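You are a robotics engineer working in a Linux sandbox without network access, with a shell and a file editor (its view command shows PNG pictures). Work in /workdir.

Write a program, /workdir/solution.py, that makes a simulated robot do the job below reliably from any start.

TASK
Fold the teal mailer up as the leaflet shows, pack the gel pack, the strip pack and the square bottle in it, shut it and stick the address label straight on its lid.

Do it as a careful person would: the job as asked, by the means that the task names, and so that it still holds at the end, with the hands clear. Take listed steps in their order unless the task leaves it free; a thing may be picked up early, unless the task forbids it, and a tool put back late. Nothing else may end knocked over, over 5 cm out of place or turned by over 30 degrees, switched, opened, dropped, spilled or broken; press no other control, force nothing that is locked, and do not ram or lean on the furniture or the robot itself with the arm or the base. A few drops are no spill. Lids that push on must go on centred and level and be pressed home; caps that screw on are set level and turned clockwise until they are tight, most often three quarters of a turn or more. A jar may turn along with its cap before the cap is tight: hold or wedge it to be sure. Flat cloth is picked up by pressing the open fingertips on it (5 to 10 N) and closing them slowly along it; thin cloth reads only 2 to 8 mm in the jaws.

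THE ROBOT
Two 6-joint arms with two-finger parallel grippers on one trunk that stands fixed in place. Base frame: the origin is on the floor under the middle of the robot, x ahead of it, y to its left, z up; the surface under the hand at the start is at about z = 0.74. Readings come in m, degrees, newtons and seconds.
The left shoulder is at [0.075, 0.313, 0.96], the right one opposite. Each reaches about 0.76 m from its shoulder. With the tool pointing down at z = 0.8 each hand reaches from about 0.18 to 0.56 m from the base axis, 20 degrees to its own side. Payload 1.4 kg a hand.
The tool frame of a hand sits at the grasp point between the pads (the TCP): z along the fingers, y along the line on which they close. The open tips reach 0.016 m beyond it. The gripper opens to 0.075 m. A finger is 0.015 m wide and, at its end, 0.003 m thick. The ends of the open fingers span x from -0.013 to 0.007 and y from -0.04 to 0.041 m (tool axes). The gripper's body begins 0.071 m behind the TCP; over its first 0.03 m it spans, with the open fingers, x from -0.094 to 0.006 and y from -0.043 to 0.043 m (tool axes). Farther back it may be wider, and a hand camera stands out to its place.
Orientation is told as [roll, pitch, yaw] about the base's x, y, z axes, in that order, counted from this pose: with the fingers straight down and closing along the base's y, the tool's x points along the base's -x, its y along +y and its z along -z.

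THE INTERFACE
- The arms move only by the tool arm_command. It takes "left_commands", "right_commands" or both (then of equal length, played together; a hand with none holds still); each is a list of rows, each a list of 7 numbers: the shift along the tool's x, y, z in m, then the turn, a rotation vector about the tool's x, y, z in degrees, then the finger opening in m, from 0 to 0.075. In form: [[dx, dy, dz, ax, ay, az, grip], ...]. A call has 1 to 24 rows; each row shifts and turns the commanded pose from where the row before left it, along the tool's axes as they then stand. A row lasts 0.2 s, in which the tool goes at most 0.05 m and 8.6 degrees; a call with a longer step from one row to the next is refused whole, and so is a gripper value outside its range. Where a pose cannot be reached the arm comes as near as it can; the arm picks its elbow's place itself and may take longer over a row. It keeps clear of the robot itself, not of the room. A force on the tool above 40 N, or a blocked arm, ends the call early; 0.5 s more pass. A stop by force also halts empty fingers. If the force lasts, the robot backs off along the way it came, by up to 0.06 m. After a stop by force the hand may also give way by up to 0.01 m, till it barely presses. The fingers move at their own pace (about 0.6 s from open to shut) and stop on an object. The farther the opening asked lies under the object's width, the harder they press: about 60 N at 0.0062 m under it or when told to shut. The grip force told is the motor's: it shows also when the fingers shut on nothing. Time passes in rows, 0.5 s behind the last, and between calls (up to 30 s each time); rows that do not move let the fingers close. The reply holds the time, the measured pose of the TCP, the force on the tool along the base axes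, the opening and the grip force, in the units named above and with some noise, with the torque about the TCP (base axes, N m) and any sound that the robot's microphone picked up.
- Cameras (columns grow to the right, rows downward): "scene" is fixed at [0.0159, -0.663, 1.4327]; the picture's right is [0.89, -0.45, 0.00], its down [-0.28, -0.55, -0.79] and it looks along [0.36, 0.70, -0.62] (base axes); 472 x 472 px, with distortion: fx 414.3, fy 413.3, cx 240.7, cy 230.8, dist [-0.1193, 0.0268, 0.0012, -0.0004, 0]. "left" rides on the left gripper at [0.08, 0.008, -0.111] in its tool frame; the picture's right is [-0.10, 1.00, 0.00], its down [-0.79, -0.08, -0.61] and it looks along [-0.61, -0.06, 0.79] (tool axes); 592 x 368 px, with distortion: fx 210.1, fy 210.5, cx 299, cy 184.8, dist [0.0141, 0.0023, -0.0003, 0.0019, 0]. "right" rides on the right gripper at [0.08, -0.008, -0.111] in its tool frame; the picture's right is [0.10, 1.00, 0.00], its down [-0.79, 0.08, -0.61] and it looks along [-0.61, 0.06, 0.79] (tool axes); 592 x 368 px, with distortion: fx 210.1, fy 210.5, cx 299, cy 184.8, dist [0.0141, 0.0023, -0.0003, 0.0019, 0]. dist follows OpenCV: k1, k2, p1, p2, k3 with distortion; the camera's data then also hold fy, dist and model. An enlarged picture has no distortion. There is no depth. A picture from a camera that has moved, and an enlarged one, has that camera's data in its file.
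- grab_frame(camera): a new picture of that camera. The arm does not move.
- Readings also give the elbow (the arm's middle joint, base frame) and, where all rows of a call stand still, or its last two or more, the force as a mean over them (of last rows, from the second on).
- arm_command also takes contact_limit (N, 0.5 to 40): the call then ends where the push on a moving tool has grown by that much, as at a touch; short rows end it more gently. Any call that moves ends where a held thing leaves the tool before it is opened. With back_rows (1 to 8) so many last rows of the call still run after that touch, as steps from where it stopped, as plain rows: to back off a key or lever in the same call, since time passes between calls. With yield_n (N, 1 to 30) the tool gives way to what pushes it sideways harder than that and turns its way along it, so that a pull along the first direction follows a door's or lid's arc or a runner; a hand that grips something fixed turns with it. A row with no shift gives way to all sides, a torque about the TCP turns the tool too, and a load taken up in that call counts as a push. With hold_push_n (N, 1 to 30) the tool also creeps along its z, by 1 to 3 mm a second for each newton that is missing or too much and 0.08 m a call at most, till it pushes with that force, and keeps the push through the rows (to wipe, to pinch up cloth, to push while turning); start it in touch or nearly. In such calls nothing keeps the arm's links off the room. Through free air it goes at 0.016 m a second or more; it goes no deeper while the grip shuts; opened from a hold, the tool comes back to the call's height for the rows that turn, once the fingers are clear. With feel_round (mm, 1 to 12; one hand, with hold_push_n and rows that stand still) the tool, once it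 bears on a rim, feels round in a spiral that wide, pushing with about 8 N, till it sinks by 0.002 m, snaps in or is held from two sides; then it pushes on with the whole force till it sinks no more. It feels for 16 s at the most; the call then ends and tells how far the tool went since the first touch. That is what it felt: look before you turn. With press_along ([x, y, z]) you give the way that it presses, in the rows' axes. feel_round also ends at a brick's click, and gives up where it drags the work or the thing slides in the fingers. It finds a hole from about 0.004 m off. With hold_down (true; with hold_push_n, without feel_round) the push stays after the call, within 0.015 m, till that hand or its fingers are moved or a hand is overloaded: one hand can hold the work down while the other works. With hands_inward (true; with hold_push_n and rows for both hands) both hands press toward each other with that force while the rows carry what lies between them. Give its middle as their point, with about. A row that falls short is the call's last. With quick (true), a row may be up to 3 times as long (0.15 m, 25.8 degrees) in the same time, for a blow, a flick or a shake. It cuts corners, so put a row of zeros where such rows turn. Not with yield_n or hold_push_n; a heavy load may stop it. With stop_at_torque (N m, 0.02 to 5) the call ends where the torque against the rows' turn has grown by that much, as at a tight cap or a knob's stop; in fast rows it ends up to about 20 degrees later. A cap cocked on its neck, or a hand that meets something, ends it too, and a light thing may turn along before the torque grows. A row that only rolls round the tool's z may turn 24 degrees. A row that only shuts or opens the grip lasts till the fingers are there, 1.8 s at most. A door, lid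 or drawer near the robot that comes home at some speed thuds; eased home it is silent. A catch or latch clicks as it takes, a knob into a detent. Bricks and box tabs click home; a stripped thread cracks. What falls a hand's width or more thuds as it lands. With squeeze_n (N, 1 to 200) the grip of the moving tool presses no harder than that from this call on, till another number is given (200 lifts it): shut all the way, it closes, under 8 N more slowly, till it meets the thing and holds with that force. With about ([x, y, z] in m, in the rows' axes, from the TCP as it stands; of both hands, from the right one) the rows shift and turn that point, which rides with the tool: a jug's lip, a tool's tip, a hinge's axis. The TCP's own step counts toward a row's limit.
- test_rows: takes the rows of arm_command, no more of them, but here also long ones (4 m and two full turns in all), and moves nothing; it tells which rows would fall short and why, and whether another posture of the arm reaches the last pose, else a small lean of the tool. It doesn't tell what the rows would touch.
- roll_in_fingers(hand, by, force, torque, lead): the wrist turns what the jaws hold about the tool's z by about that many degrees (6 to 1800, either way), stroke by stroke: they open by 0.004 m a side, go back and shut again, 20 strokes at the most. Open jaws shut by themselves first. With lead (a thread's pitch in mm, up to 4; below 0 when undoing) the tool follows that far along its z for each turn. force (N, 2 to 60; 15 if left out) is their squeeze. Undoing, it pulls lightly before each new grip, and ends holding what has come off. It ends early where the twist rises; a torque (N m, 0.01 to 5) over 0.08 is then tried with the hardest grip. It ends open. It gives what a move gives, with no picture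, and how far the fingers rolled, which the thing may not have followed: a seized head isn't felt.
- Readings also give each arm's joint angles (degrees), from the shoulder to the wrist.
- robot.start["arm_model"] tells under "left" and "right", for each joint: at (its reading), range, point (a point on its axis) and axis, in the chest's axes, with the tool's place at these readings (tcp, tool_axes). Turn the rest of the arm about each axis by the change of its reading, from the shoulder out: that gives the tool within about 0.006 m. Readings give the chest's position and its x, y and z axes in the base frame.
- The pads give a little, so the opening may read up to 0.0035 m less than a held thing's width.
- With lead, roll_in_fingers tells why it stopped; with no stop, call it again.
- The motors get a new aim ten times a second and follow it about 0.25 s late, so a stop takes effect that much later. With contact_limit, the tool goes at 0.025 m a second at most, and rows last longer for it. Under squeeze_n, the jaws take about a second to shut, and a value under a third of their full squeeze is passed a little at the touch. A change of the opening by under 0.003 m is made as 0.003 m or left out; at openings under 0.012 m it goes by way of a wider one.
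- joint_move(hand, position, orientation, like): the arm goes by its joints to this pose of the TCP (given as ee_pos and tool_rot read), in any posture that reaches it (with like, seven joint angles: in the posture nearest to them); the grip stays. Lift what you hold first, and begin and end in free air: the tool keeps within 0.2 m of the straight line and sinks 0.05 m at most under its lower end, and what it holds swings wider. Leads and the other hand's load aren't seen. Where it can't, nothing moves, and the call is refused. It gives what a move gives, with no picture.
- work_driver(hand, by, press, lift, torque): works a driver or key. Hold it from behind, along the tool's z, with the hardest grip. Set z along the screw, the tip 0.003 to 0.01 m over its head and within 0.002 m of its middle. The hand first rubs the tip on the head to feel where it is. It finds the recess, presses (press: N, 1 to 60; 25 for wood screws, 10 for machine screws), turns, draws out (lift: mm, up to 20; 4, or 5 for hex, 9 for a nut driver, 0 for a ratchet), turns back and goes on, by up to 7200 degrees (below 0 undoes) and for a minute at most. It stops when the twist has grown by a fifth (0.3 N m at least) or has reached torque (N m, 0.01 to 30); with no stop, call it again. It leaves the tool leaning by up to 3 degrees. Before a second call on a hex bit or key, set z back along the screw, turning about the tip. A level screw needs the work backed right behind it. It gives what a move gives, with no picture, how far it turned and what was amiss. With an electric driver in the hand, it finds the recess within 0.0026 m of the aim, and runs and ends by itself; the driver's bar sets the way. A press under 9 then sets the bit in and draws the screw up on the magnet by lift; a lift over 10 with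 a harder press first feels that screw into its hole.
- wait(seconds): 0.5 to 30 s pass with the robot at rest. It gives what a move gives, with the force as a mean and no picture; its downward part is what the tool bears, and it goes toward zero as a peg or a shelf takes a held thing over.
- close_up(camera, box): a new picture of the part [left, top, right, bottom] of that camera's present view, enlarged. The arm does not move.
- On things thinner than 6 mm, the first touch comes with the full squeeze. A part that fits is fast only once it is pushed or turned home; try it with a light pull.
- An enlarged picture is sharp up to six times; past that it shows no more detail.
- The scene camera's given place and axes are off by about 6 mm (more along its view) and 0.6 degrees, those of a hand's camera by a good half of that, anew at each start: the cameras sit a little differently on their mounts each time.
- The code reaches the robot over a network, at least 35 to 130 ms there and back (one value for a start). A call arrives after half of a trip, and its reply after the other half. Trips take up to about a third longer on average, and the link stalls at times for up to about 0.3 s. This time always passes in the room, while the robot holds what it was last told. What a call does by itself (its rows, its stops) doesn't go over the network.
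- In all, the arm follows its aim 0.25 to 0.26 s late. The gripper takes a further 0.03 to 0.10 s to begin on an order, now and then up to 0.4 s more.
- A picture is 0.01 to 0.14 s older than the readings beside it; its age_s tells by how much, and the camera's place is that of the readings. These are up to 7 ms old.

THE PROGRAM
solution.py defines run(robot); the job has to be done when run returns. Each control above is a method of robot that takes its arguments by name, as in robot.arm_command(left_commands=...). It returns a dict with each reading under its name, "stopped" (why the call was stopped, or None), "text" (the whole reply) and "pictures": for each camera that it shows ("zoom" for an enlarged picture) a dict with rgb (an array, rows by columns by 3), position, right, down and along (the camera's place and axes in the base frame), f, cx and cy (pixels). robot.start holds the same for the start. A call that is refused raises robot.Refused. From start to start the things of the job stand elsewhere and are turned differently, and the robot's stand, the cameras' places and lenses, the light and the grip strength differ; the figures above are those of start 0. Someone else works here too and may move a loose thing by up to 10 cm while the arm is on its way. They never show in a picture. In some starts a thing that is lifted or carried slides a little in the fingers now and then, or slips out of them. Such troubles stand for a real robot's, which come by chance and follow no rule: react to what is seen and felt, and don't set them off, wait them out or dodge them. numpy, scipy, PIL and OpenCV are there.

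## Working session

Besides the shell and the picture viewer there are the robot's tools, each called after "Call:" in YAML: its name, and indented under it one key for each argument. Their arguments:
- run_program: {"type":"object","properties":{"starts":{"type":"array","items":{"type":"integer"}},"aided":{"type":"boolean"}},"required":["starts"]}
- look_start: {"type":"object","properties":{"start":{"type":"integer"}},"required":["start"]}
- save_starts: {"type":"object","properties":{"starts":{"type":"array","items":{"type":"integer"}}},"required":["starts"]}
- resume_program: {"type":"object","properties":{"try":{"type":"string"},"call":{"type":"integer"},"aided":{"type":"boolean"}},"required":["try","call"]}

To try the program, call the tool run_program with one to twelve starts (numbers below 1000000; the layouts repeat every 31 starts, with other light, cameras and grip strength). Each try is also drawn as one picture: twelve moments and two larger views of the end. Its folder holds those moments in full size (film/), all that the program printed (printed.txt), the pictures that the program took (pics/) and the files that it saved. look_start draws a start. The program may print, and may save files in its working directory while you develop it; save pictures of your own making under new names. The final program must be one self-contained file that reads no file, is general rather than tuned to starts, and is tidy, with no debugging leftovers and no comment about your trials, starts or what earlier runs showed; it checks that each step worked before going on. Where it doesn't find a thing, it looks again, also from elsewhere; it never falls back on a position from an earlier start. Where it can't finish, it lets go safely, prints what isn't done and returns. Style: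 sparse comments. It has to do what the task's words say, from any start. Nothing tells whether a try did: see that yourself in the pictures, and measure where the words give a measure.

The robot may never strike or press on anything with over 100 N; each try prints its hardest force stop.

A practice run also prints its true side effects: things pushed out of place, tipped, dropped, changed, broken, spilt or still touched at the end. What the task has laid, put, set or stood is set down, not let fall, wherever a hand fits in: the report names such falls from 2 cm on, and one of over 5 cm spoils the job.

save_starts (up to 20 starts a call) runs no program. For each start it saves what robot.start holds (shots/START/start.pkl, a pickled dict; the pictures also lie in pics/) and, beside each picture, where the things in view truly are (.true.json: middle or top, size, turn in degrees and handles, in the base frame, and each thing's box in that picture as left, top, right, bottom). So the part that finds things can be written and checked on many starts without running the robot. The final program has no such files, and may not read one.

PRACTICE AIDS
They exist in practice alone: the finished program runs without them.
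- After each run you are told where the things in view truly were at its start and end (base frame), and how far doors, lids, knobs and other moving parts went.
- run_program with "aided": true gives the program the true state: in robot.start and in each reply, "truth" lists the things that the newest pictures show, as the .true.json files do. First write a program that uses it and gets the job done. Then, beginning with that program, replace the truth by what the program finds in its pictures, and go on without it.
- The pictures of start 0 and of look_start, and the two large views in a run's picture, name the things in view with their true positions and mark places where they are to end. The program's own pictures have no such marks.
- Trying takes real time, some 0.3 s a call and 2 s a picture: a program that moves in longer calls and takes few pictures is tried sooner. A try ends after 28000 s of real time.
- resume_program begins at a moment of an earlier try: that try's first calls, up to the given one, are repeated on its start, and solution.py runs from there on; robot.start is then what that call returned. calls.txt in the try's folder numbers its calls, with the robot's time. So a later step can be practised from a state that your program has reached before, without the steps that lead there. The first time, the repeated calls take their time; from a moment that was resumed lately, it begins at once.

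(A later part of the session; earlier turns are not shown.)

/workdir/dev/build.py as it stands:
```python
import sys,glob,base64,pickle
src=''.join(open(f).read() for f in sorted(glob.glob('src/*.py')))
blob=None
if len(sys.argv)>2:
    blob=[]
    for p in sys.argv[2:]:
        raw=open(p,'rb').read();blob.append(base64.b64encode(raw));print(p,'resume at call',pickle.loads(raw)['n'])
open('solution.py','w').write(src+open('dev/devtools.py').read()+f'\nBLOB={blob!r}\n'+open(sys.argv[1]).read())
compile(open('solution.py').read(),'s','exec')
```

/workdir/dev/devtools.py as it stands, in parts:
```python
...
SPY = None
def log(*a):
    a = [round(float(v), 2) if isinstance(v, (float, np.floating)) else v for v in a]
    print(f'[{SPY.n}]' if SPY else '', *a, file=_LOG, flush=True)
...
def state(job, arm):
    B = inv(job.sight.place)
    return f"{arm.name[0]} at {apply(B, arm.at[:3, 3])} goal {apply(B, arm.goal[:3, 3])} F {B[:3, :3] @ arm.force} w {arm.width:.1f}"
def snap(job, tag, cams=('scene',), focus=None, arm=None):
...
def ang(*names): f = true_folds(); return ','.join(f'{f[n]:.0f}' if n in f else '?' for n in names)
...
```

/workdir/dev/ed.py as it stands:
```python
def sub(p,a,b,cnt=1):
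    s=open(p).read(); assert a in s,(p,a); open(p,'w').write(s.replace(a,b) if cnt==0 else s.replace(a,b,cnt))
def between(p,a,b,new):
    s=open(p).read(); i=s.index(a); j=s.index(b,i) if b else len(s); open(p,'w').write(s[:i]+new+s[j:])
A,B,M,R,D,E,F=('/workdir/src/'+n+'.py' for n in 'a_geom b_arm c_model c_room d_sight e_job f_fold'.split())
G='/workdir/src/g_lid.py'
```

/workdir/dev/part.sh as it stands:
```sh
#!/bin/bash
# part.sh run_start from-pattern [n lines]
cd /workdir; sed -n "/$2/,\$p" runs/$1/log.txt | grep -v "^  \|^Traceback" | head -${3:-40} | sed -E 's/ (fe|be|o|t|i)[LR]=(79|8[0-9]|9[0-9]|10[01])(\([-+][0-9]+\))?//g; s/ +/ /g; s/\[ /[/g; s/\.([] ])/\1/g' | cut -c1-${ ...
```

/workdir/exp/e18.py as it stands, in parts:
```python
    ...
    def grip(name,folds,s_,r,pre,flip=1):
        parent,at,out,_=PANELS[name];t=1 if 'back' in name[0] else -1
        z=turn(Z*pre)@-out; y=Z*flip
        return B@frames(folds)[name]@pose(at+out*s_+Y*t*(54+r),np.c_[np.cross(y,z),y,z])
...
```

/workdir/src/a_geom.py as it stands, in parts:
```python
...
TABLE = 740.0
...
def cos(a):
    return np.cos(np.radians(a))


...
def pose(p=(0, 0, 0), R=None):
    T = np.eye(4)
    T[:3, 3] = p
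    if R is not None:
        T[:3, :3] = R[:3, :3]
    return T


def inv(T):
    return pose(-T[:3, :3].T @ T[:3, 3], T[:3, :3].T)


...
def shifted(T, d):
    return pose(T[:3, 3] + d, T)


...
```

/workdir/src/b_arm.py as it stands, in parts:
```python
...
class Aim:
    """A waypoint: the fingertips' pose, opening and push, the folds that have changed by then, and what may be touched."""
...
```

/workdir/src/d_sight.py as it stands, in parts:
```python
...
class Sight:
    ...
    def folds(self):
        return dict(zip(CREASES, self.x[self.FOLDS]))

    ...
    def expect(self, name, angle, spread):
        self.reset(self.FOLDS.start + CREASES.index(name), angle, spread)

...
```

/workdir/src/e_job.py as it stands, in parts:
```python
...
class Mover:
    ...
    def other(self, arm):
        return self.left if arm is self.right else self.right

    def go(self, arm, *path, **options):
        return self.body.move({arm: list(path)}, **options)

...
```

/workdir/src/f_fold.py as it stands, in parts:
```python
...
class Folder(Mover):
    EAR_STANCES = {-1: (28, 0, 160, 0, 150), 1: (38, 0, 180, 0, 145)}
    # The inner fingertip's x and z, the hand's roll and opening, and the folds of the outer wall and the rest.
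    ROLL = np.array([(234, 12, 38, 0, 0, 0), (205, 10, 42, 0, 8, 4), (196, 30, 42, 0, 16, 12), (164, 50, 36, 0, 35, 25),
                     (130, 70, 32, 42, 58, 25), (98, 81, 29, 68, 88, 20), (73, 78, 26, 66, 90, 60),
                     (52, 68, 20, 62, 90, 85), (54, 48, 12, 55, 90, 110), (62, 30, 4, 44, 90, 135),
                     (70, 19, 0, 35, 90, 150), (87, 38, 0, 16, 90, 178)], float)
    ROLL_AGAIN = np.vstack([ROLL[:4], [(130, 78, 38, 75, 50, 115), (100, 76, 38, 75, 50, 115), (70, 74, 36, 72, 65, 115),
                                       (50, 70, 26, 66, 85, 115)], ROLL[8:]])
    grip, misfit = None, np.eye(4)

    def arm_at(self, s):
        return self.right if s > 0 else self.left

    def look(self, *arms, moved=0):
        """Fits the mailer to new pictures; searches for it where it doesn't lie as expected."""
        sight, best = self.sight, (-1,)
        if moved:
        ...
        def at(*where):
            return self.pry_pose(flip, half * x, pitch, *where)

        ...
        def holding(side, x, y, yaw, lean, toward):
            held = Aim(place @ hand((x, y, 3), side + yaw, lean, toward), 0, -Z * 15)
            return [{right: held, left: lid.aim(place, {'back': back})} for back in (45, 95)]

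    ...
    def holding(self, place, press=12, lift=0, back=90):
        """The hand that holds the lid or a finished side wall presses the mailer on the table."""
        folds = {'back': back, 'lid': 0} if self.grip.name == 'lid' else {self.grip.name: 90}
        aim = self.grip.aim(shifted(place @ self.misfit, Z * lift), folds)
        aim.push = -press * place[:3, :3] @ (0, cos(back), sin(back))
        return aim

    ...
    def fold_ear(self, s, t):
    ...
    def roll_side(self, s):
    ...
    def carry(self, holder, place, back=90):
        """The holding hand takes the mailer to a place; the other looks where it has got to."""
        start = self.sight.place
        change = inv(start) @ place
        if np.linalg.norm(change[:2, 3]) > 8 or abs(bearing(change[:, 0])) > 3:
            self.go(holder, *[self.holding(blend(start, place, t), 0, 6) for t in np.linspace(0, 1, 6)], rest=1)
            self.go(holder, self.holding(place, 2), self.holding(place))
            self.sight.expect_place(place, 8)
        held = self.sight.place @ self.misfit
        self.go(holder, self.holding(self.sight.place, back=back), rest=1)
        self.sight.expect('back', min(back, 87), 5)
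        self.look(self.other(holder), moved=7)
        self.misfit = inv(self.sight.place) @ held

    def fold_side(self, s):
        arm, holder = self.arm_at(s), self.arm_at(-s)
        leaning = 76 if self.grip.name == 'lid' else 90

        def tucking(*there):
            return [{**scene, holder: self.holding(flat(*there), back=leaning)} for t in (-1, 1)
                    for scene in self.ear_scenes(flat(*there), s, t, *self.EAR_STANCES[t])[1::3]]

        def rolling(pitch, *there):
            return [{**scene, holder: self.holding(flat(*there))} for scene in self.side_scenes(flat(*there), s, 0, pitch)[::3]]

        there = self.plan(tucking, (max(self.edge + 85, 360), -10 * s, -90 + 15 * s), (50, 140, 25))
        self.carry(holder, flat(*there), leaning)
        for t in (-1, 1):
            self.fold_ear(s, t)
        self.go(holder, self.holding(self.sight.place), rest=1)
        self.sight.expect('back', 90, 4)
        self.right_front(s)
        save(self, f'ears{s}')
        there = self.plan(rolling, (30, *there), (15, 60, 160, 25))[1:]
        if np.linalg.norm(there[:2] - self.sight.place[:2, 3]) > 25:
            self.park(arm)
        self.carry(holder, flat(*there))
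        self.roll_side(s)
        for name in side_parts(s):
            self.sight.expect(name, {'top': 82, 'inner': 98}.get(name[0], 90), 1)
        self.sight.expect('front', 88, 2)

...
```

```bash
cd /workdir && for s in 7 9 5 27 14 10 20 23 29; do echo "== $s"; W=170 dev/part.sh 081_start$s "SAVED back" 60 | awk '/plan rolling/{c++} c<2' | grep -E "plan (tuck|roll)|look|pushed|left \[" ; done
```

```text
== 7
[153] plan tucking [360 -10 -75] [23 14 63 4 6 50] 1.85 0l.casing:wL=4 1l.casing:wL=4 2l.casing:wL=4 3l.casing:wL=4
[158] look 0.64 [0 0 0] err [-8.4 -4.1 -0 ] 0.5 front=84(-1) feL=-24(-1) back=65(+1) feR=-21(-4) lid=10(-1)
[186] pushed [0.304, -0.023, 0.748] -75.0 t7 feR=74 oR=1 beR=37 lid=45 front=92 back=45 | r at [69.1 -41.9 43.9] goal [70 -57 38] F [0.1 0.5 -1.3] w 0.0
[188] left [0.304, -0.023, 0.748] -75.0 t7 feR=68 lid=46 front=82 back=45 oR=1 beR=37 | r at [70.8 -81 84.5] goal [70 -80 85] F [0.9 -0.5 1.5] w 0.0
[188] plan rolling [30 391 80 -80] [15 36 87 4 5 50] 0.93 0l.casing:wL=4 1l.casing:wL=4
[195] look 0.14 [0 0 -2] err [-7.5 21.4 -0 ] -0.8 front=82(+1) feL=-24(-1) back=59(+28) feR=68(+17) lid=46(-38) beR=37(+48)
[197] look 0.11 [-1 0 0] err [-7.5 21.4 -0 ] -6.8 front=82(+1) feL=-24(-1) back=59(+28) feR=68(+17) lid=46(-38) beR=37(+48)
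[199] look 0.16 [0 0 0] err [-13.4 22.2 -0 ] -6.8 front=82(+1) feL=-24(-1) back=59(+28) feR=68(+17) lid=46(-38) beR=37(+48)
== 9
[181] plan tucking [383 7 -79] [17 14 74 2 6 50] 2.54 0l.casing:wL=2 1l.casing:wL=2 2l.casing:wL=2 3l.casing:wL=2
[186] look 0.64 [0 0 0] err [7.2 1.1 -0 ] -0.7 feL=-28(-1) front=87(-0) back=67(+2) lid=10(-2) feR=-23(-1)
[215] pushed [0.371, 0.013, 0.742] -77.0 t0 front=93 beL=-1 lid=14 back=77 | r at [71.1 -57.1 37.9] goal [70 -57 38] F [-0.2 1.7 -0.2] w 0.0
[217] left [0.371, 0.013, 0.742] -77.0 t0 beL=-1 lid=14 front=92 back=76 oL=1 | r at [70.6 -80 83.5] goal [70 -80 85] F [0.9 -0.4 1.4] w 0.0
[217] plan rolling [34 395 45 -82] [21 36 81 2 6 50] 1.27 0l.casing:wL=2 1l.casing:wL=2
[224] look 0.49 [0 0 0] err [7.4 1.8 -0 ] -1.2 feL=-28(-1) front=92(-6) back=78(+4) lid=14(-6)
== 5
[204] plan tucking [360 -10 -75] [16 14 63 3 4 50] 2.11 0l.casing:wL=3 1l.casing:wL=3 2l.casing:wL=3 3l.casing:wL=3
[209] look 0.72 [0 0 0] err [2.8 -9.5 0 ] -0.9 feR=-21(-4) front=85(-1) back=74(+0) feL=-21(-2)
[237] pushed [0.363, -0.005, 0.742] -74.0 t0 beL=-1 front=93 lid=3 back=87 | r at [73.4 -58.6 38.4] goal [70 -57 38] F [-1 2.3 -2.4] w 0.0
[239] left [0.363, -0.005, 0.742] -74.0 t0 beL=-1 lid=3 front=92 back=87 | r at [72.5 -82.3 84.1] goal [70 -80 85] F [-0.2 0.2 -1.1] w 0.0
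[239] plan rolling [35 360 -4 -66] [16 33 72 3 6 50] 1.04 0l.casing:wL=3 1l.casing:wL=3
[244] look 0.5 [0 0 0] err [-0 -7.7 0 ] -1.0 front=92(-8) back=81(+5) feL=-21(-1) lid=9(-6)
== 27
[157] plan tucking [383 1 -77] [16 14 81 2 4 50] 2.73 0l.casing:wL=2 1l.casing:wL=2 2l.casing:wL=2 3l.casing:wL=2
[162] look 0.59 [0 0 0] err [-3.7 -3 -0 ] 0.6 feR=-28(-0) feL=-32(-4) front=93(-0) back=72(-0) lid=4(+1)
[190] pushed [0.382, -0.004, 0.742] -77.0 t0 front=93 beL=-1 lid=7 back=84 | r at [70.9 -56.1 39 ] goal [70 -57 38] F [-0.4 2.3 -0.8] w 0.0
[192] left [0.382, -0.004, 0.742] -77.0 t0 beL=-1 lid=7 front=93 back=84 oL=1 | r at [70.4 -78.5 86.8] goal [70 -80 85] F [-0.3 0.3 -0.7] w 0.0
[192] plan rolling [35 397 91 -77] [18 36 93 2 6 50] 1.36 0l.casing:wL=2 1l.casing:wL=2
[199] look 0.48 [0 0 0] err [-3.2 -4.1 -0 ] -0.2 feL=-32(-2) front=92(+0) back=84(+0) lid=6(-0)
== 14
[160] plan tucking [427 -21 -77] [10 14 123 3 4 50] 2.16 0l.casing:wL=3 1l.casing:wL=3 2l.casing:wL=3 3l.casing:wL=3
[165] look 0.63 [0 0 0] err [2.8 -9.9 0 ] -0.1 feR=-20(-5) front=86(-1) feL=-26(-1) back=75(+1)
[193] pushed [0.433, -0.018, 0.742] -76.0 t0 front=93 beL=-1 lid=4 back=86 oL=1 | r at [70.4 -56.7 37.9] goal [70 -57 38] F [0.4 1.5 0.3] w 0.0
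[195] left [0.433, -0.018, 0.742] -76.0 t0 beL=-1 lid=4 front=92 back=86 oL=1 | r at [70.9 -80 83.4] goal [70 -80 85] F [0.3 -0.2 0.5] w 0.0
[195] plan rolling [37 431 -67 -80] [18 33 118 3 6 50] 1.04 0l.casing:wL=3 1l.casing:wL=3
[202] look 0.55 [0 0 0] err [3.9 -11.4 0 ] -0.9 front=92(-7) feL=-26(-0) back=88(+1) lid=3(-2)
== 10
[148] plan tucking [393 -10 -75] [20 14 96 5 4 50] 1.49 0l.casing:wL=5 1l.casing:wL=5 2l.casing:wL=5 3l.casing:wL=5
[153] look 0.68 [0 0 0] err [-6.7 6.3 0 ] 1.1 feR=-22(-6) feL=-27(+0) front=85(-0) back=74(+0)
[181] pushed [0.385, -0.016, 0.742] -76.0 t0 front=93 beL=-1 lid=4 back=86 oL=1 | r at [69.4 -58.3 35.8] goal [70 -57 38] F [0.6 1.8 1.9] w 0.0
[183] left [0.385, -0.016, 0.742] -76.0 t0 beL=-1 lid=4 front=92 back=86 oL=1 | r at [69.6 -78.9 84.3] goal [70 -80 85] F [0.7 -0.6 1.7] w 0.0
[183] plan rolling [35 388 25 -74] [23 32 93 5 4 50] 0.77 0l.casing:wL=5 1l.casing:wL=5
[190] look 0.59 [0 0 0] err [-5.9 6.2 0 ] 0.9 feL=-27(+1) front=92(-7) back=84(+2) lid=6(-3)
== 20
[172] plan tucking [360 -10 -75] [20 14 63 1 4 50] 3.61 0l.casing:wL=1 1l.casing:wL=1 2l.casing:wL=1 3l.casing:wL=1
[177] look 0.65 [0 0 0] err [2.7 8.7 0 ] -0.1 front=86(-2) feR=-22(-5) back=73(+2) feL=-22(-4) lid=4(-1)
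[205] pushed [0.348, -0.009, 0.742] -75.0 t0 front=93 lid=6 beL=-1 back=85 | r at [70.6 -57.2 37 ] goal [70 -57 38] F [0.4 1.8 -0.2] w 0.0
[207] left [0.348, -0.009, 0.742] -75.0 t0 lid=6 beL=-1 front=92 back=85 oL=1 | r at [73 -79.5 83.8] goal [70 -80 85] F [-0.2 -0.1 -0.9] w 0.0
[207] plan rolling [36 352 23 -79] [25 36 43 1 5 50] 1.79 0l.casing:wL=1 1l.casing:wL=1
[214] look 0.47 [0 0 0] err [1.9 12.6 0 ] -1.4 front=92(-7) back=84(+4) feL=-23(-4) lid=6(-4)
== 23
[178] plan tucking [349 5 -82] [8 14 29 3 4 50] 2.43 0l.casing:wL=3 1l.casing:wL=3 2l.casing:wL=3 3l.casing:wL=3
[183] look 0.73 [0 0 0] err [-7.9 7.9 0 ] 1.6 front=84(-0) feR=-22(-5) feL=-26(+0) back=73(+0)
[212] pushed [0.336, -0.002, 0.742] -83.0 t0 beL=-1 front=93 lid=4 back=85 oL=1 | r at [71.5 -57.4 38.6] goal [72.5 -57 38 ] F [0.2 2 -0.2] w 0.0
[214] left [0.336, -0.002, 0.742] -83.0 t0 beL=-1 lid=4 back=85 front=92 oL=1 | r at [72.2 -80.9 85.6] goal [72.5 -80 85 ] F [1 -0.1 1.2] w 0.0
[214] plan rolling [34 349 5 -82] [25 34 37 3 5 50] 1.21 0l.casing:wL=3 1l.casing:wL=3
[217] look 0.54 [0 0 0] err [-8.5 7.6 0 ] 1.0 front=92(-9) feL=-26(+0) back=85(+1) lid=4(-2)
== 29
[247] plan tucking [435 69 -81] [6 14 116 5 4 50] 1.44 0l.casing:wL=5 1l.casing:wL=5 2l.casing:wL=5 3l.casing:wL=5
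[252] look 0.67 [0 0 0] err [-10.8 1.8 -0 ] 1.3 front=85(-1) feR=-21(-4) feL=-26(-0) back=74(+0)
[281] pushed [0.43, 0.059, 0.742] -83.0 t0 front=93 beL=-1 lid=4 back=86 | r at [71.5 -56.3 37.6] goal [71.5 -57 38 ] F [-0 2.1 -0.2] w 0.0
[283] left [0.43, 0.059, 0.741] -83.0 t0 beL=-1 lid=4 front=92 back=86 oL=1 | r at [71.6 -79.4 83.4] goal [71.5 -80 85 ] F [0.4 0.1 0.8] w 0.0
[283] plan rolling [35 428 -1 -102] [14 34 79 5 5 50] 0.72 0l.casing:wL=5 1l.casing:wL=5
[290] look 0.6 [0 0 0] err [-12.2 -0.1 -0 ] 1.0 front=92(-8) feL=-26(+0) back=87(+1) lid=4(-1)
```

```bash
cd /workdir && for s in 5 27 9; do echo "== $s"; W=190 dev/part.sh 081_start$s "SAVED ears1" 22 | tail -19; done
```

```text
== 5
[244] plan rolling [-2 33] [18 36 81 19 5 50] 0.0 
[250] under [0.372, 0.007, 0.742] -64.0 t0 iR=3 tR=3 beL=-1 lid=2 oR=4 back=89 feL=-21 | r at [214.9 -4.7 2.3] goal [205 -2.1 10 ] F [-2.5 1.2 1.1] w 0.0
[253] follow 40 -7.53 1.09 r at [140 -6.6 60.6] goal [147.8 -2.1 58.9] F [-1.9 1.3 -2.4] w 42.3
[254] steer 50 0 [1.1 2.9 0.5] 1.22 [0 0.7 -0.5]
[260] steer 60 5 [1.1 -3.1 -2.4] 0.98 [0 -1 -1.3]
[261] steer 70 0 [-3.4 0.7 1.8] 1.02 [-0.5 -0.5 -0.4]
[264] follow 100 3.26 2.69 r at [82.6 -1.1 20.7] goal [87.5 -2.1 19 ] F [1 1.1 -4.2] w 34.8
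[265] rolled [0.372, 0.007, 0.741] -64.0 t0 iR=50 beL=-1 lid=2 front=88 back=89 | r at [82.6 -1.1 20.7] goal [87.5 -2.1 19 ] F [1 1.1 -4.2] w 34.8
[269] shut [0.367, 0.004, 0.745] -66.0 t3 iR=111 tR=69 beL=-1 lid=3 front=86 back=91 | r at [96.3 -7.4 31.1] goal [95 -2.1 38 ] F [1 -3.3 7.3] w 8.7
[274] slid [0.367, 0.004, 0.741] -66.0 t0 iR=111 tR=69 beL=-1 lid=-1 front=86 back=91 | r at [95.3 -15.5 21.9] goal [96.4 -12.8 25.8] F [0.8 -2.3 -11.8] w 8.7
[278] press 3 0 r at [93.9 -3 63.8] goal [93.3 0 62 ] F [-0.1 2.6 -7.1] w 0.0
[279] press 7 0 r at [93.7 -3.6 62.8] goal [93.3 0 62 ] F [-0.1 2.4 -10.4] w 0.0
[280] press 11 0 r at [93.4 -4.6 61.4] goal [93.3 0 62 ] F [0.1 2.2 -13.9] w 0.0
[281] press 15 0 r at [93.5 -6.3 59.5] goal [93.3 0 62 ] F [0.2 2.1 -17.4] w 0.0
[283] pressed [0.367, 0.004, 0.741] -66.0 t0 iR=65 tR=52 oR=51 beL=-1 back=91 oL=1 | r at [94 -5.5 79.6] goal [93.3 -0 82 ] F [0.4 -1.8 3.5] w 0.0
[287] steer 50 1 [2.4 -0.8 -0.6] 0.0 [-0 -0.1 0.6]
[288] steer 60 0 [0.9 2.2 1.1] 0.0 [-0 0.2 0.3]
[290] steer 70 1 [-1.9 1.3 1 ] 1.0 [-1 0.8 0.7]
[293] ! arm_command stopped in row 1 (right hand): the held thing left the tool; the comma []
== 27
[199] plan rolling [-1 33] [39 36 90 19 5 50] 0.0 
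[204] under [0.407, 0.096, 0.742] -77.0 t0 iR=2 tR=3 beL=-1 lid=4 oR=3 back=88 oL=1 | r at [211.1 -2.4 2.9] goal [205 -0.9 10 ] F [-1.9 0.5 0.9] w 0.0
[207] follow 40 -8.47 1.37 r at [141.3 0.9 64.4] goal [147.8 -0.9 58.9] F [-2.7 1.8 -3 ] w 42.0
[208] steer 50 0 [3.9 -1.4 -1 ] 0.14 [-0 -0.9 1.1]
[211] steer 60 2 [-1 -1.9 0.3] 3.22 [0 0.5 -1.5]
[212] steer 70 0 [-0.3 0.8 2.9] 1.94 [-0.1 -0.4 -0.7]
[215] follow 100 3.88 3.58 r at [80.3 0.3 20.5] goal [87.5 -0.9 19 ] F [1.3 0.1 -2.7] w 34.5
[216] rolled [0.407, 0.096, 0.741] -77.0 t0 iR=55 beL=-1 lid=4 front=87 | r at [80.3 0.3 20.5] goal [87.5 -0.9 19 ] F [1.3 0.1 -2.7] w 34.5
[218] ! arm_command stopped in row 8 (right hand): the held thing left the tool; the comma []
[221] shut [0.402, 0.091, 0.744] -77.0 t3 iR=111 tR=69 beL=-1 lid=8 front=86 | r at [93.8 -3.5 28.8] goal [95 -0.9 38 ] F [2.1 -2.6 6.4] w 8.6
[226] slid [0.402, 0.091, 0.741] -77.0 t0 iR=111 tR=69 beL=-1 lid=6 front=86 | r at [94.2 -9.8 20.9] goal [94.2 -7.9 23.6] F [0.6 -0.5 -14.5] w 8.6
[230] press 3 0 r at [92.3 -0.5 63.9] goal [92.2 -0 62 ] F [-0.2 1.1 -5 ] w 0.0
[231] press 7 0 r at [91.6 -1.1 63.1] goal [92.2 -0 62 ] F [-0.3 1.6 -8.9] w 0.0
[232] press 11 0 r at [92.1 -2 61.7] goal [92.2 -0 62 ] F [-0.2 2 -13.8] w 0.0
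[233] press 15 0 r at [93.4 -3.5 60.2] goal [92.2 -0 62 ] F [0.1 1.3 -16.8] w 0.0
[235] pressed [0.402, 0.091, 0.742] -77.0 t0 iR=65 tR=54 oR=51 beL=-1 lid=6 back=84 | r at [95 -1.8 77.4] goal [92.2 -0 82 ] F [0.3 -1.5 3.6] w 0.0
[239] steer 50 1 [2.2 -0.2 -0.3] 0.0 [-0 -0.8 1 ]
[240] steer 60 0 [2.4 1.4 -1.8] 0.05 [-0 0.2 -0.2]
[242] steer 70 1 [-2.4 1.1 1.8] 0.54 [-0.7 0.4 0.2]
== 9
[224] plan rolling [-3 31] [41 36 78 20 5 50] 0.0 
[229] under [0.399, 0.059, 0.742] -80.0 t0 iR=4 tR=4 beL=-1 lid=10 oR=4 back=82 | r at [212.4 -5.6 2.8] goal [205 -3.2 10 ] F [-2.1 -0.2 1.3] w 0.0
[232] follow 40 -5.96 1.53 r at [143.2 -2.5 62.7] goal [147.8 -3.2 58.9] F [-2.1 0.7 -1.4] w 42.2
[233] steer 50 0 [2.2 -0.3 -1.5] 1.17 [-0 -0 -0.1]
[237] steer 60 3 [1.8 -3.2 -2 ] 1.25 [-0 -1.1 -0.2]
[238] steer 70 0 [-2.4 -1.9 -1.9] 2.65 [-0.2 -0.1 0 ]
[241] follow 100 -1.36 2.81 r at [83.4 -8.5 16.1] goal [87.5 -3.2 19 ] F [1.4 0.2 -1.6] w 35.2
[242] rolled [0.399, 0.059, 0.742] -80.0 t0 tR=66 beL=-1 lid=10 front=88 back=82 | r at [83.4 -8.5 16.1] goal [87.5 -3.2 19 ] F [1.4 0.2 -1.6] w 35.2
[246] shut [0.399, 0.058, 0.742] -80.0 t1 iR=114 tR=66 beL=-1 lid=11 front=88 | r at [91.8 -3.5 34.6] goal [95 -3.2 38 ] F [1.8 -2 4.5] w 8.4
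[251] slid [0.399, 0.058, 0.741] -80.0 t0 iR=114 tR=66 beL=-1 lid=10 front=88 back=81 | r at [89.9 -13.5 22.1] goal [90.2 -9.1 30 ] F [1.4 -2.1 -11.1] w 9.4
[255] press 3 0 r at [85.6 -0.1 65.5] goal [86.9 -0 62 ] F [-0.2 2 -6.5] w 0.0
[256] press 7 0 r at [85.5 -0.7 64.6] goal [86.9 -0 62 ] F [0.1 1.8 -10 ] w 0.0
[257] press 11 0 r at [85 -1.9 63 ] goal [86.9 -0 62 ] F [0.4 1.6 -13 ] w 0.0
[258] press 15 0 r at [83.8 -3.3 61.6] goal [86.9 -0 62 ] F [0.7 1.6 -16.4] w 0.0
[260] pressed [0.399, 0.057, 0.741] -80.0 t0 iR=68 tR=37 oR=52 beL=-1 lid=10 back=81 | r at [89.2 -3 79.7] goal [86.9 -0 82 ] F [0.6 -0.5 2.6] w 0.0
[263] steer 50 0 [6.7 2.2 -2.7] 0.46 [-0 -0.1 0.2]
[264] steer 60 0 [2.2 1.6 -0.5] 0.09 [-0 0.2 0.1]
[266] steer 70 1 [-1.2 2.3 3.1] 0.0 [-0.5 -0.6 0.3]
[269] follow 100 23.75 4.0 r at [72.8 -2.7 38.9] goal [87.5 -3.2 19 ] F [-0.1 6.9 -13.1] w 55.2
```

```bash
cd /workdir && for s in 14 10 20 23 29; do echo "== $s"; sed -n '/SAVED ears1/,/plan filling/p' runs/081_start$s/log.txt | grep -E "rolled|shut|slid|press|click" | sed -E 's/ (fe|be|w)[LR]=[-0-9]+//g; s/ (lid|back|front)=[-0-9]+//g; s/\[0\.[0-9]+, [-0-9.]+, 0.7[0-9]+\] [-0-9.]+//; s/ +/ /g; s/\[ /[/g; s/\.([] ])/\1/g' | cut -c1-170; done
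```

```text
== 14
[218] rolled t0 iR=52 oR=90 tR=99 | r at [81.7 -1.5 17.7] goal [87.5 0 19 ] F [1.2 0.9 -3.4] w 34.6
[223] shut t0 iR=110 oR=90 tR=70 | r at [95.1 -2.5 33 ] goal [95 0 38] F [1 -2.1 5.4] w 8.6
[227] ! arm_command ['heard: click, click']
[228] slid t0 iR=99 oR=90 tR=81 | r at [95.1 -17.4 14.4] goal [95.3 -8 27.6] F [1.3 -3.3 -7.8] w 9.7
[233] pressed t0 tR=81 iR=98 oR=90 | r at [93.4 -3.3 78.8] goal [92.7 -0 82 ] F [0.3 -0.8 3.2] w 0.0
[300] rolled t0 iL=49 oL=89 tR=81 iR=99 tL=98 oR=90 | l at [-84 -1.8 22.5] goal [-87.5 -2.9 19 ] F [-0.7 0.7 -4.2] w 33.8
[305] shut t1 iL=108 oL=90 tL=73 tR=82 iR=98 oR=90 | l at [-96.8 -3.4 29.6] goal [-95 -2.9 38 ] F [-0.8 -4.2 8.4] w 8.6
[309] ! arm_command ['heard: click, click']
[310] slid t0 iL=100 oL=90 tR=82 iR=99 oR=90 tL=80 | l at [-98.3 -13.1 14.4] goal [-98.4 -9.6 21.3] F [-0.8 -1.7 -11.9] w 9.4
[315] pressed t0 tR=82 iR=99 oR=90 tL=80 iL=99 oL=90 | l at [-97 -2.8 80 ] goal [-96.6 -0 82 ] F [-0.2 -0.8 2.4] w 0.0
== 10
[206] rolled t0 iR=50 oR=89 tR=98 | r at [81 3.3 20.6] goal [87.5 -0.2 19 ] F [1.4 -0.3 -1.9] w 34.9
[210] shut t3 iR=110 oR=90 tR=70 | r at [95.1 -2.9 30.6] goal [95 -0.2 38 ] F [1 -2.6 6.5] w 8.5
[213] ! arm_command ['heard: click, click']
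[215] slid t0 oR=90 iR=99 tR=81 | r at [96.3 -17.4 7.9] goal [95.9 -10.6 18.3] F [0.8 -1.6 -12.1] w 9.3
[220] pressed t0 tR=81 iR=98 oR=90 | r at [93.6 1.1 80.5] goal [93.2 -0 82 ] F [-0.1 -1.1 3 ] w 0.0
[289] rolled t0 iL=50 tR=82 oL=89 iR=99 oR=90 tL=98 | l at [-83 -4.2 21.5] goal [-87.5 -4.3 19 ] F [-0.9 0.9 -4.2] w 34.7
[293] shut t1 iL=111 oL=90 tR=82 iR=98 tL=69 oR=90 | l at [-96.5 -5 31.8] goal [-95 -4.3 38 ] F [-0.8 -3.5 6.5] w 8.5
[297] ! arm_command ['heard: click, click']
[298] slid t0 tR=82 oL=90 iL=100 iR=99 oR=90 tL=81 | l at [-97.7 -21.1 10.1] goal [-97.8 -11.7 23.3] F [-1.5 -3.1 -8.6] w 9.5
[303] pressed t0 tR=82 iR=99 oR=90 tL=80 iL=99 oL=90 | l at [-97.2 -2.5 78.6] goal [-95.6 -0 82 ] F [-0.2 -1.2 3.2] w 0.0
== 20
[230] rolled t0 iR=55 oR=89 tR=98 | r at [80.3 1.7 19.9] goal [87.5 -2.5 19 ] F [1.6 -0.9 -0.5] w 34.7
[234] shut t2 iR=111 oR=90 tR=69 | r at [92.6 -4 34.1] goal [95 -2.5 38 ] F [1.7 -1.5 5.1] w 8.6
[237] ! arm_command ['heard: click, click']
[239] slid t0 iR=100 oR=90 tR=81 | r at [95.2 -14.1 18 ] goal [93.9 -8.7 28 ] F [1.3 -2.4 -8.9] w 9.6
[244] pressed t0 tR=81 iR=98 oR=90 | r at [90.1 1.7 84.7] goal [91 -0 82] F [-0.1 -0.6 1.4] w 0.0
[305] rolled t0 iL=50 oL=89 tR=81 iR=100 oR=90 tL=98 | l at [-81.6 -4.4 19 ] goal [-87.5 -4.9 19 ] F [-1.2 0.3 -3 ] w 35.0
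[309] shut t1 iL=104 oL=90 tL=77 tR=81 iR=99 oR=90 | l at [-96.7 -8.6 32.5] goal [-95 -4.9 38 ] F [-0.7 -2 5.4] w 8.8
[312] ! arm_command ['heard: click, click']
[314] slid t0 iL=100 oL=90 tR=81 iR=100 oR=90 tL=81 | l at [-97.9 -20.1 17.9] goal [-97.4 -14.7 24.8] F [-0.9 -1.7 -12 ] w 9.4
[319] pressed t0 tR=81 iR=100 oR=90 tL=81 iL=98 oL=90 | l at [-97.7 0.5 82.4] goal [-95.9 -0 82 ] F [-0.4 -1.2 3 ] w 0.0
== 23
[233] rolled t0 iR=50 oR=89 tR=98 | r at [79.4 2.8 20.9] goal [87.5 0.6 19 ] F [1.7 -0.6 -1.3] w 35.0
[238] shut t0 tR=72 iR=108 oR=90 | r at [94.4 -2.1 33.9] goal [95 0.6 38 ] F [1.3 -2.1 6.2] w 8.4
[243] slid t0 tR=78 iR=103 oR=90 | r at [95.5 -5 31.7] goal [95.4 -5 31.7] F [0.4 -0.7 -13.7] w 9.4
[247] press 3 0 r at [88.6 1.4 65.6] goal [88.9 -0 62 ] F [-0.2 0.7 -7.1] w 0.0
[248] ! arm_command ['heard: click, click']
[248] press 7 2 r at [89.1 -1.7 62.5] goal [88.9 -0 62 ] F [-0.1 0.5 -9.2] w 0.0
[250] pressed t0 tR=80 iR=99 oR=90 | r at [82.2 12.3 97.9] goal [88.9 -0 82 ] F [0.2 -0.9 -2.6] w 0.0
[316] rolled t0 iL=50 oL=90 tR=81 tL=99 iR=100 oR=90 | l at [-81.8 -2.9 20 ] goal [-87.5 -3.2 19 ] F [-1.2 0.5 -3.5] w 35.3
[320] shut t1 iL=107 oL=90 tL=73 tR=82 iR=99 oR=90 | l at [-96.1 -5.8 31.5] goal [-95 -3.2 38 ] F [-1.2 -3 8.2] w 8.6
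[323] ! arm_command ['heard: click, click']
[325] slid t0 oL=90 iL=100 tR=81 iR=100 oR=90 tL=81 | l at [-98.1 -18.8 13.9] goal [-98.1 -11.1 24.4] F [-1.6 -2.5 -7.9] w 9.6
[330] pressed t0 tR=81 iR=100 oR=90 tL=81 iL=98 oL=90 | l at [-98 -2.3 79.5] goal [-96.3 -0 82 ] F [-0.2 -1.3 3.8] w 0.0
== 29
[305] rolled t0 iR=54 oR=89 tR=98 | r at [78.1 3.4 20.6] goal [87.5 -0.5 19 ] F [1.6 -1.1 -0.8] w 34.7
[309] shut t3 iR=107 oR=90 tR=74 | r at [92.7 -1.9 30.6] goal [95 -0.5 38 ] F [1.5 -1.7 6.1] w 8.5
[312] ! arm_command ['heard: click, click']
[314] slid t0 oR=90 iR=98 tR=82 | r at [95.7 -11.1 10.4] goal [94.6 -6 23.2] F [1.6 -2.4 -8.5] w 9.9
[319] pressed t0 tR=82 iR=97 oR=90 | r at [94.5 -0.3 78.6] goal [93.9 -0 82 ] F [0.1 -1.1 3.8] w 0.0
```

```bash
cd /workdir && cat > /tmp/p.py <<'E'
exec(open('/workdir/dev/ed.py').read())
between(F,"        held = self.sight.place @ self.misfit\n","    def fold_side(self, s):",'''        self.steady(holder, back)

    def steady(self, holder, back=90):
        """Looks how the held mailer stands, and takes the kink out of back wall and lid."""
        for _ in range(3):
            held = self.sight.place @ self.misfit
            self.go(holder, self.holding(self.sight.place, back=back), rest=1)
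            self.sight.expect('back', min(back, 88), 6)
            self.sight.expect('lid', 2, 6)
            self.look(self.other(holder), moved=7)
            kink = 58 * (cos(self.sight.folds['back']) - cos(back)) if self.grip.name == 'lid' else 0
            self.misfit = inv(self.sight.place) @ held @ pose(-Y * np.clip(0.7 * kink, -8, 8))
            if abs(kink) < 4:
                break
        self.go(holder, self.holding(self.sight.place, back=back))

''')
sub(F,'''        """The holding hand takes the mailer to a place; the other looks where it has got to."""
''','')
sub(F,"leaning = 76 if","leaning = 80 if")
sub(F,"""        for t in (-1, 1):
            self.fold_ear(s, t)
        self.go(holder, self.holding(self.sight.place), rest=1)
        self.sight.expect('back', 90, 4)
""","""        self.fold_ear(s, -1)
        self.steady(holder, leaning)
        self.fold_ear(s, 1)
        self.steady(holder)
""")
between(F,"    ROLL_AGAIN =","    grip, misfit",'''    ROLL_AGAIN = np.vstack([ROLL[:4], [(130, 84, 38, 75, 50, 115), (95, 84, 38, 75, 60, 115), (66, 82, 38, 62, 80, 115),
                                       (57, 76, 34, 53, 90, 115), (57, 50, 16, 46, 90, 120)], ROLL[9:]])
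''')
E
python3 /tmp/p.py
cat > exp/e53.py <<'E'
def latch_side(self, arm, s, low, high, pitch):
    clicks = self.body.clicks
    def note(tag):
        snap(self, tag, (arm.name,)); 
        log('   ', tag, ang(('outer', s), ('top', s), ('inner', s)), 'tilt', SPY.truth['teal mailer']['tilt'], state(self, arm), 'S', SPY.last[arm.name + '_gripper_force'], 'clicks', self.body.clicks - clicks)
    self.go(arm, Aim(low, 35))
    for S in (6, 4, 10):
        self.go(arm, Aim(high, 14), speed=14, rest=1)
        note('high')
        self.go(arm, Aim(shifted(high, -Z * 4), 14), Aim(shifted(high, -Z * 5), 0), Aim(shifted(high, -Z * 16), 0), speed=8, rest=1, squeeze_n=S)
        note('down')
        for push in (7, 12, 16):
            if arm.at[2, 3] > TABLE + 12 and self.body.clicks < clicks + 2:
                self.go(arm, Aim(arm.at, 0, -Z * push), rest=2)
                note(f'push{push}')
        self.go(arm, Aim(arm.at, 0), Aim(arm.at, 14), rest=2, squeeze_n=200)
        note('open')
        if self.body.clicks >= clicks + 2: break
    return True
def experiment(job):
    Folder.latch_side = latch_side
    job.carry(job.left, job.sight.place)
    job.roll_side(1)
E
python3 dev/build.py exp/e53.py runs/081_start{5,27,9}/state_ears1.pkl
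```

```text
runs/081_start5/state_ears1.pkl resume at call 239
runs/081_start27/state_ears1.pkl resume at call 192
runs/081_start9/state_ears1.pkl resume at call 217
```

Call:
resume_program:
  try: "081_start5"
  call: 239
  aided: true

```text
start 5: the program ran to its end; ended at 481 s after 44 calls; force stops 0; side effects: wj mailer lid is still touched; wj mailer left dust is still touched; picture: runs/082_start5/film.png
truly, at the start (base frame, m): teal mailer middle [0.388, -0.03, 0.741], turned -84.0 degrees; gel pack middle [0.594, 0.108, 0.751], turned 61.0 degrees; teal mailer inside top [0.392, -0.03, 0.743], turned -84.0 degrees; strip pack middle [0.484, 0.29, 0.748], turned 140.0 degrees; square bottle middle [0.401, 0.182, 0.758], turned -91.0 degrees; address label middle [0.555, -0.413, 0.815], turned -98.0 degrees; teal mailer right front ear middle [0.319, -0.157, 0.742], turned to -0.0 degrees (shut 90.0, open 0.0); teal mailer right outer wall middle [0.402, -0.157, 0.742], turned to -0.0 degrees (shut 90.0, open 0.0); teal mailer front wall middle [0.306, -0.039, 0.741], turned to 0.0 degrees (shut 90.0, open 0.0); teal mailer right wall top middle [0.405, -0.189, 0.742], turned to -0.0 degrees (shut 90.0, open 0.0); teal mailer right inner wall middle [0.408, -0.221, 0.742], turned to -0.0 degrees (shut 90.0, open 0.0); manifold lid middle [0.343, 0.674, 0.765], turned -90.0 degrees; teal mailer right back ear middle [0.482, -0.139, 0.741], turned to -0.0 degrees (shut 90.0, open 0.0); teal mailer back wall middle [0.471, -0.021, 0.741], turned to -0.0 degrees (shut 90.0, open 0.0); teal mailer left front ear middle [0.294, 0.079, 0.741], turned to -0.0 degrees (shut 90.0, open 0.0); teal mailer left outer wall middle [0.374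, 0.097, 0.741], turned to -0.0 degrees (shut 90.0, open 0.0)
truly, at the end (base frame, m): teal mailer middle [0.363, -0.005, 0.742], turned -74.0 degrees; gel pack middle [0.456, 0.382, 0.748], turned 0.0 degrees; teal mailer inside top [0.367, -0.004, 0.744], turned -74.0 degrees; strip pack middle [0.518, 0.472, 0.748], turned 151.0 degrees; square bottle middle [0.4, 0.508, 0.755], turned -89.0 degrees; address label middle [0.555, -0.413, 0.815], turned -98.0 degrees; teal mailer right inner wall middle [0.389, -0.092, 0.773], turned to 98.6 degrees (shut 90.0, open 0.0); teal mailer right outer wall middle [0.391, -0.099, 0.772], turned to 89.6 degrees (shut 90.0, open 0.0); teal mailer right front ear middle [0.36, -0.105, 0.771], turned to 89.5 degrees (shut 90.0, open 0.0); teal mailer right wall top middle [0.391, -0.096, 0.801], turned to 80.6 degrees (shut 90.0, open 0.0); teal mailer left lid wing middle [0.389, 0.115, 0.852], turned to 0.5 degrees (shut 90.0, open 0.0); teal mailer right back ear middle [0.421, -0.087, 0.771], turned to 89.5 degrees (shut 90.0, open 0.0); teal mailer left back ear middle [0.385, 0.125, 0.769], turned to -1.0 degrees (shut 90.0, open 0.0); teal mailer lid middle [0.419, 0.011, 0.852], turned to 4.4 degrees (shut 90.0, open 0.0); teal mailer right lid wing middle [0.449, -0.093, 0.852], turned to 0.3 degrees (shut 90.0, open 0.0); teal mailer front wall middle [0.311, -0.02, 0.772], turned to 88.1 degrees (shut 90.0, open 0.0)
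truly, parts that move: teal mailer right front ear turns from 90 (shut) to 0 (open) degrees: -0 at the start, -49.8 to 141.7 on the way, 89.5 at the end; teal mailer right outer wall turns from 90 (shut) to 0 (open) degrees: -0 at the start, -0 to 90.4 on the way, 89.6 at the end; teal mailer front wall turns from 90 (shut) to 0 (open) degrees: 0 at the start, 0 to 153.8 on the way, 88.1 at the end; teal mailer right wall top turns from 90 (shut) to 0 (open) degrees: -0 at the start, -0 to 98.5 on the way, 80.6 at the end; teal mailer right inner wall turns from 90 (shut) to 0 (open) degrees: -0 at the start, -0 to 108.1 on the way, 98.6 at the end; teal mailer right back ear turns from 90 (shut) to 0 (open) degrees: -0 at the start, -0 to 152.7 on the way, 89.5 at the end; teal mailer back wall turns from 90 (shut) to 0 (open) degrees: -0 at the start, -0.9 to 123.6 on the way, 84.8 at the end; teal mailer left front ear turns from 90 (shut) to 0 (open) degrees: -0 at the start, -49.8 to -0 on the way, -21.1 at the end
```

Call:
resume_program:
  try: "081_start9"
  call: 217
  aided: true

```text
start 9: the program ran to its end; ended at 447 s after 61 calls; force stops 1, the hardest at 40 N; side effects: wj mailer lid is still touched; wj mailer left dust is still touched; wj mailer right side is still touched; wj mailer right inner is still touched; picture: runs/083_start9/film.png
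truly, at the start (base frame, m): teal mailer middle [0.445, 0.014, 0.741], turned -60.0 degrees; gel pack middle [0.564, 0.258, 0.75], turned 93.0 degrees; teal mailer inside top [0.449, 0.016, 0.743], turned -60.0 degrees; strip pack middle [0.435, 0.327, 0.748], turned -3.0 degrees; square bottle middle [0.344, 0.281, 0.755], turned 99.0 degrees; address label middle [0.645, -0.225, 0.815], turned -93.0 degrees; teal mailer left inner wall middle [0.348, 0.179, 0.741], turned to -0.0 degrees (shut 90.0, open 0.0); teal mailer left wall top middle [0.364, 0.152, 0.741], turned to -0.0 degrees (shut 90.0, open 0.0); teal mailer left outer wall middle [0.381, 0.124, 0.741], turned to -0.0 degrees (shut 90.0, open 0.0); teal mailer left front ear middle [0.315, 0.075, 0.741], turned to -0.0 degrees (shut 90.0, open 0.0); teal mailer left back ear middle [0.456, 0.158, 0.742], turned to 0.0 degrees (shut 90.0, open 0.0); teal mailer left lid wing middle [0.533, 0.191, 0.741], turned to -0.0 degrees (shut 90.0, open 0.0); teal mailer front wall middle [0.374, -0.028, 0.741], turned to 0.0 degrees (shut 90.0, open 0.0); teal mailer back wall middle [0.517, 0.056, 0.741], turned to -0.0 degrees (shut 90.0, open 0.0); teal mailer lid middle [0.587, 0.097, 0.741], turned to -0.0 degrees (shut 90.0, open 0.0); teal mailer right front ear middle [0.435, -0.13, 0.741], turned to -0.0 degrees (shut 90.0, open 0.0)
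truly, at the end (base frame, m): teal mailer middle [0.374, 0.014, 0.741], turned -76.0 degrees; gel pack middle [0.509, 0.407, 0.748], turned 151.0 degrees; teal mailer inside top [0.378, 0.015, 0.743], turned -76.0 degrees; strip pack middle [0.483, 0.522, 0.748], turned 1.0 degrees; square bottle middle [0.348, 0.521, 0.755], turned 121.0 degrees; address label middle [0.645, -0.225, 0.815], turned -93.0 degrees; teal mailer right inner wall middle [0.395, -0.071, 0.775], turned to 109.1 degrees (shut 90.0, open 0.0); teal mailer right wall top middle [0.397, -0.079, 0.801], turned to 61.4 degrees (shut 90.0, open 0.0); teal mailer right outer wall middle [0.397, -0.081, 0.771], turned to 89.5 degrees (shut 90.0, open 0.0); teal mailer right front ear middle [0.364, -0.086, 0.771], turned to 89.4 degrees (shut 90.0, open 0.0); teal mailer left lid wing middle [0.408, 0.134, 0.852], turned to 0.2 degrees (shut 90.0, open 0.0); teal mailer right back ear middle [0.43, -0.07, 0.772], turned to 89.4 degrees (shut 90.0, open 0.0); teal mailer left back ear middle [0.403, 0.143, 0.769], turned to -0.8 degrees (shut 90.0, open 0.0); teal mailer lid middle [0.434, 0.029, 0.851], turned to 10.1 degrees (shut 90.0, open 0.0); teal mailer right lid wing middle [0.459, -0.077, 0.852], turned to 0.1 degrees (shut 90.0, open 0.0); teal mailer front wall middle [0.319, 0.001, 0.77], turned to 84.4 degrees (shut 90.0, open 0.0)
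truly, parts that move: teal mailer left inner wall turns from 90 (shut) to 0 (open) degrees: -0 at the start, -0.1 to -0 on the way, -0 at the end; teal mailer left wall top turns from 90 (shut) to 0 (open) degrees: -0 at the start, -0.1 to 0.1 on the way, 0.1 at the end; teal mailer left outer wall turns from 90 (shut) to 0 (open) degrees: -0 at the start, -0 to 2 on the way, 0.6 at the end; teal mailer left front ear turns from 90 (shut) to 0 (open) degrees: -0 at the start, -53.2 to 0.3 on the way, -27.9 at the end; teal mailer left back ear turns from 90 (shut) to 0 (open) degrees: 0 at the start, -0.8 to 0.4 on the way, -0.8 at the end; teal mailer left lid wing turns from 90 (shut) to 0 (open) degrees: -0 at the start, -0 to 0.3 on the way, 0.2 at the end; teal mailer front wall turns from 90 (shut) to 0 (open) degrees: 0 at the start, 0 to 154.8 on the way, 84.4 at the end; teal mailer back wall turns from 90 (shut) to 0 (open) degrees: -0 at the start, -0.7 to 121.9 on the way, 81.3 at the end
```

```bash
cd /workdir; for d in $(ls -d runs/* | tail -2); do echo == $d; grep -E "look|rolled|\]     |click|Fail|Error" $d/log.txt | sed -E 's/ (fe|be|w)[LR]=[-0-9]+(\([-+0-9]+\))?//g; s/ +/ /g; s/\[ /[/g; s/\.([] ])/\1/g' | cut -c1-170; done
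```

```text
== runs/082_start5
[4] look 0.59 [0 0 0] err [2.1 -7.2 0 ] -1.8 lid=3(+1) front=92(-8) back=87(-0)
[24] rolled [0.371, 0.0, 0.741] -73.0 t0 iR=51 oR=89 tR=98 lid=2 front=88 back=89 | r at [83.4 -4.9 20.4] goal [87.5 -3.9 19 ] F [1 1 -3.6] w 34.7
[27] high 90,74,98 tilt 5 r at [93.8 -8.2 31.7] goal [95 -3.9 38 ] F [1.4 -3 7.4] w 15.0 S 10.8 clicks 0
[30] down 89,72,100 tilt 4 r at [95.1 -10.5 30.4] goal [96.9 -9 30.8] F [0.5 0.1 0.1] w 14.3 S 2.0 clicks 0
[32] push7 90,70,108 tilt 0 r at [95.8 -16.1 24 ] goal [95.1 -10.5 30.4] F [0.3 -0.3 -6 ] w 10.5 S 5.1 clicks 0
[34] push12 90,70,108 tilt 0 r at [96.4 -18.2 21.4] goal [95.8 -16.1 24 ] F [0 0.5 -13.1] w 10.5 S 5.5 clicks 0
[36] push16 90,70,108 tilt 0 r at [96.5 -21 15 ] goal [96.4 -18.2 21.4] F [0.6 -1.7 -13 ] w 10.7 S 6.7 clicks 0
[38] open 90,75,104 tilt 0 r at [95.9 -18.2 17 ] goal [96.5 -21 15 ] F [-0.6 1.7 -4.6] w 13.6 S 0.1 clicks 0
[40] high 90,76,103 tilt 0 r at [94.7 -5.5 37.1] goal [95 -3.9 38 ] F [0.4 -1.4 3.5] w 13.6 S 0.5 clicks 0
[41] ! arm_command ['heard: click, click']
[42] down 90,80,100 tilt 0 r at [95.9 -2.4 27.4] goal [95 -3.9 22 ] F [-1.2 4 -8.2] w 9.9 S 3.1 clicks 2
[44] open 90,81,99 tilt 1 r at [96 -2.6 27.7] goal [95.9 -2.4 27.4] F [-0.2 1.7 -3.3] w 14.5 S 0.0 clicks 2
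== runs/083_start9
[4] look 0.45 [0 0 0] err [6.5 4.9 -0 ] -0.8 lid=14(-5) front=92(-5) back=77(+5)
[7] look 0.39 [0 0 0] err [6.5 4.9 -0 ] -0.8 lid=12(-10) front=92(-5) back=79(+9)
[24] rolled [0.374, 0.016, 0.742] -77.0 t0 iR=82 oR=90 tR=71 lid=10 front=88 | r at [82.4 -5.4 18.1] goal [87.5 -3 19 ] F [1.3 -0 -2.2] w 34.8
[27] high 90,68,112 tilt 2 r at [94.4 -3.8 34.2] goal [95 -3 38] F [0.9 -2.5 5.4] w 10.6 S 8.4 clicks 0
[29] down 90,69,111 tilt 0 r at [95.1 -4.1 31.1] goal [95 -3 22] F [-0.7 5.8 -10.1] w 9.0 S 9.3 clicks 0
[31] push7 90,69,111 tilt 0 r at [94.7 -5.2 30.6] goal [95.1 -4.1 31.1] F [0.8 -0.8 -4.9] w 9.0 S 9.9 clicks 0
[33] push12 90,69,111 tilt 0 r at [94.1 -7.4 29.1] goal [94.7 -5.2 30.6] F [0.8 -1.2 -9.4] w 9.0 S 9.5 clicks 0
[35] push16 90,69,111 tilt 0 r at [93.1 -14.2 20.9] goal [94.1 -7.4 29.1] F [1.5 -2.8 -9.6] w 9.4 S 6.3 clicks 0
[37] open 90,65,108 tilt 0 r at [92.4 -10.8 23 ] goal [93.1 -14.2 20.9] F [-0.3 0.6 -2.8] w 13.6 S 1.1 clicks 0
[39] high 90,63,109 tilt 1 r at [94.1 -8.6 32.1] goal [95 -3 38] F [1.5 -1.8 6 ] w 13.8 S 1.7 clicks 0
[41] down 90,66,114 tilt 0 r at [96 -7.1 29.8] goal [95 -3 22] F [-0.6 6.2 -10.3] w 8.4 S 38.2 clicks 0
[43] push7 90,66,114 tilt 0 r at [95 -8.8 29.7] goal [96 -7.1 29.8] F [0.7 -0.5 -5.6] w 8.4 S 37.8 clicks 0
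[45] push12 90,66,114 tilt 0 r at [94.5 -11 28.3] goal [95 -8.8 29.7] F [0.5 -0.5 -10.4] w 8.4 S 38.3 clicks 0
[47] push16 90,66,114 tilt 0 r at [93.9 -12 27.3] goal [94.5 -11 28.3] F [0.5 -0.6 -14.6] w 8.4 S 38.0 clicks 0
[49] open 90,63,109 tilt 0 r at [93.5 -8.2 30.6] goal [93.9 -12 27.3] F [0.4 -0.8 0.2] w 13.6 S 1.2 clicks 0
[51] high 90,62,109 tilt 0 r at [93.9 -7.8 33 ] goal [95 -3 38] F [1.4 -1.7 5.6] w 13.8 S 0.6 clicks 0
[53] down 90,65,115 tilt 0 r at [96.3 -7.3 31.1] goal [95 -3 22] F [-0.8 6.9 -11.2] w 8.8 S 12.9 clicks 0
[55] push7 90,65,115 tilt 0 r at [95.3 -8.5 30.6] goal [96.3 -7.3 31.1] F [0.6 -0.8 -5 ] w 8.8 S 12.6 clicks 0
[57] push12 90,65,115 tilt 0 r at [93.7 -10.5 29.8] goal [95.3 -8.5 30.6] F [0.5 -0.5 -10.4] w 8.8 S 11.9 clicks 0
[59] push16 90,65,115 tilt 0 r at [93.7 -12.1 28.5] goal [93.7 -10.5 29.8] F [0.5 -0.9 -13.7] w 8.8 S 12.5 clicks 0
[61] open 90,61,109 tilt 0 r at [92.8 -8.1 31.6] goal [93.7 -12.1 28.5] F [0.2 -1 0.2] w 14.4 S 1.1 clicks 0
```

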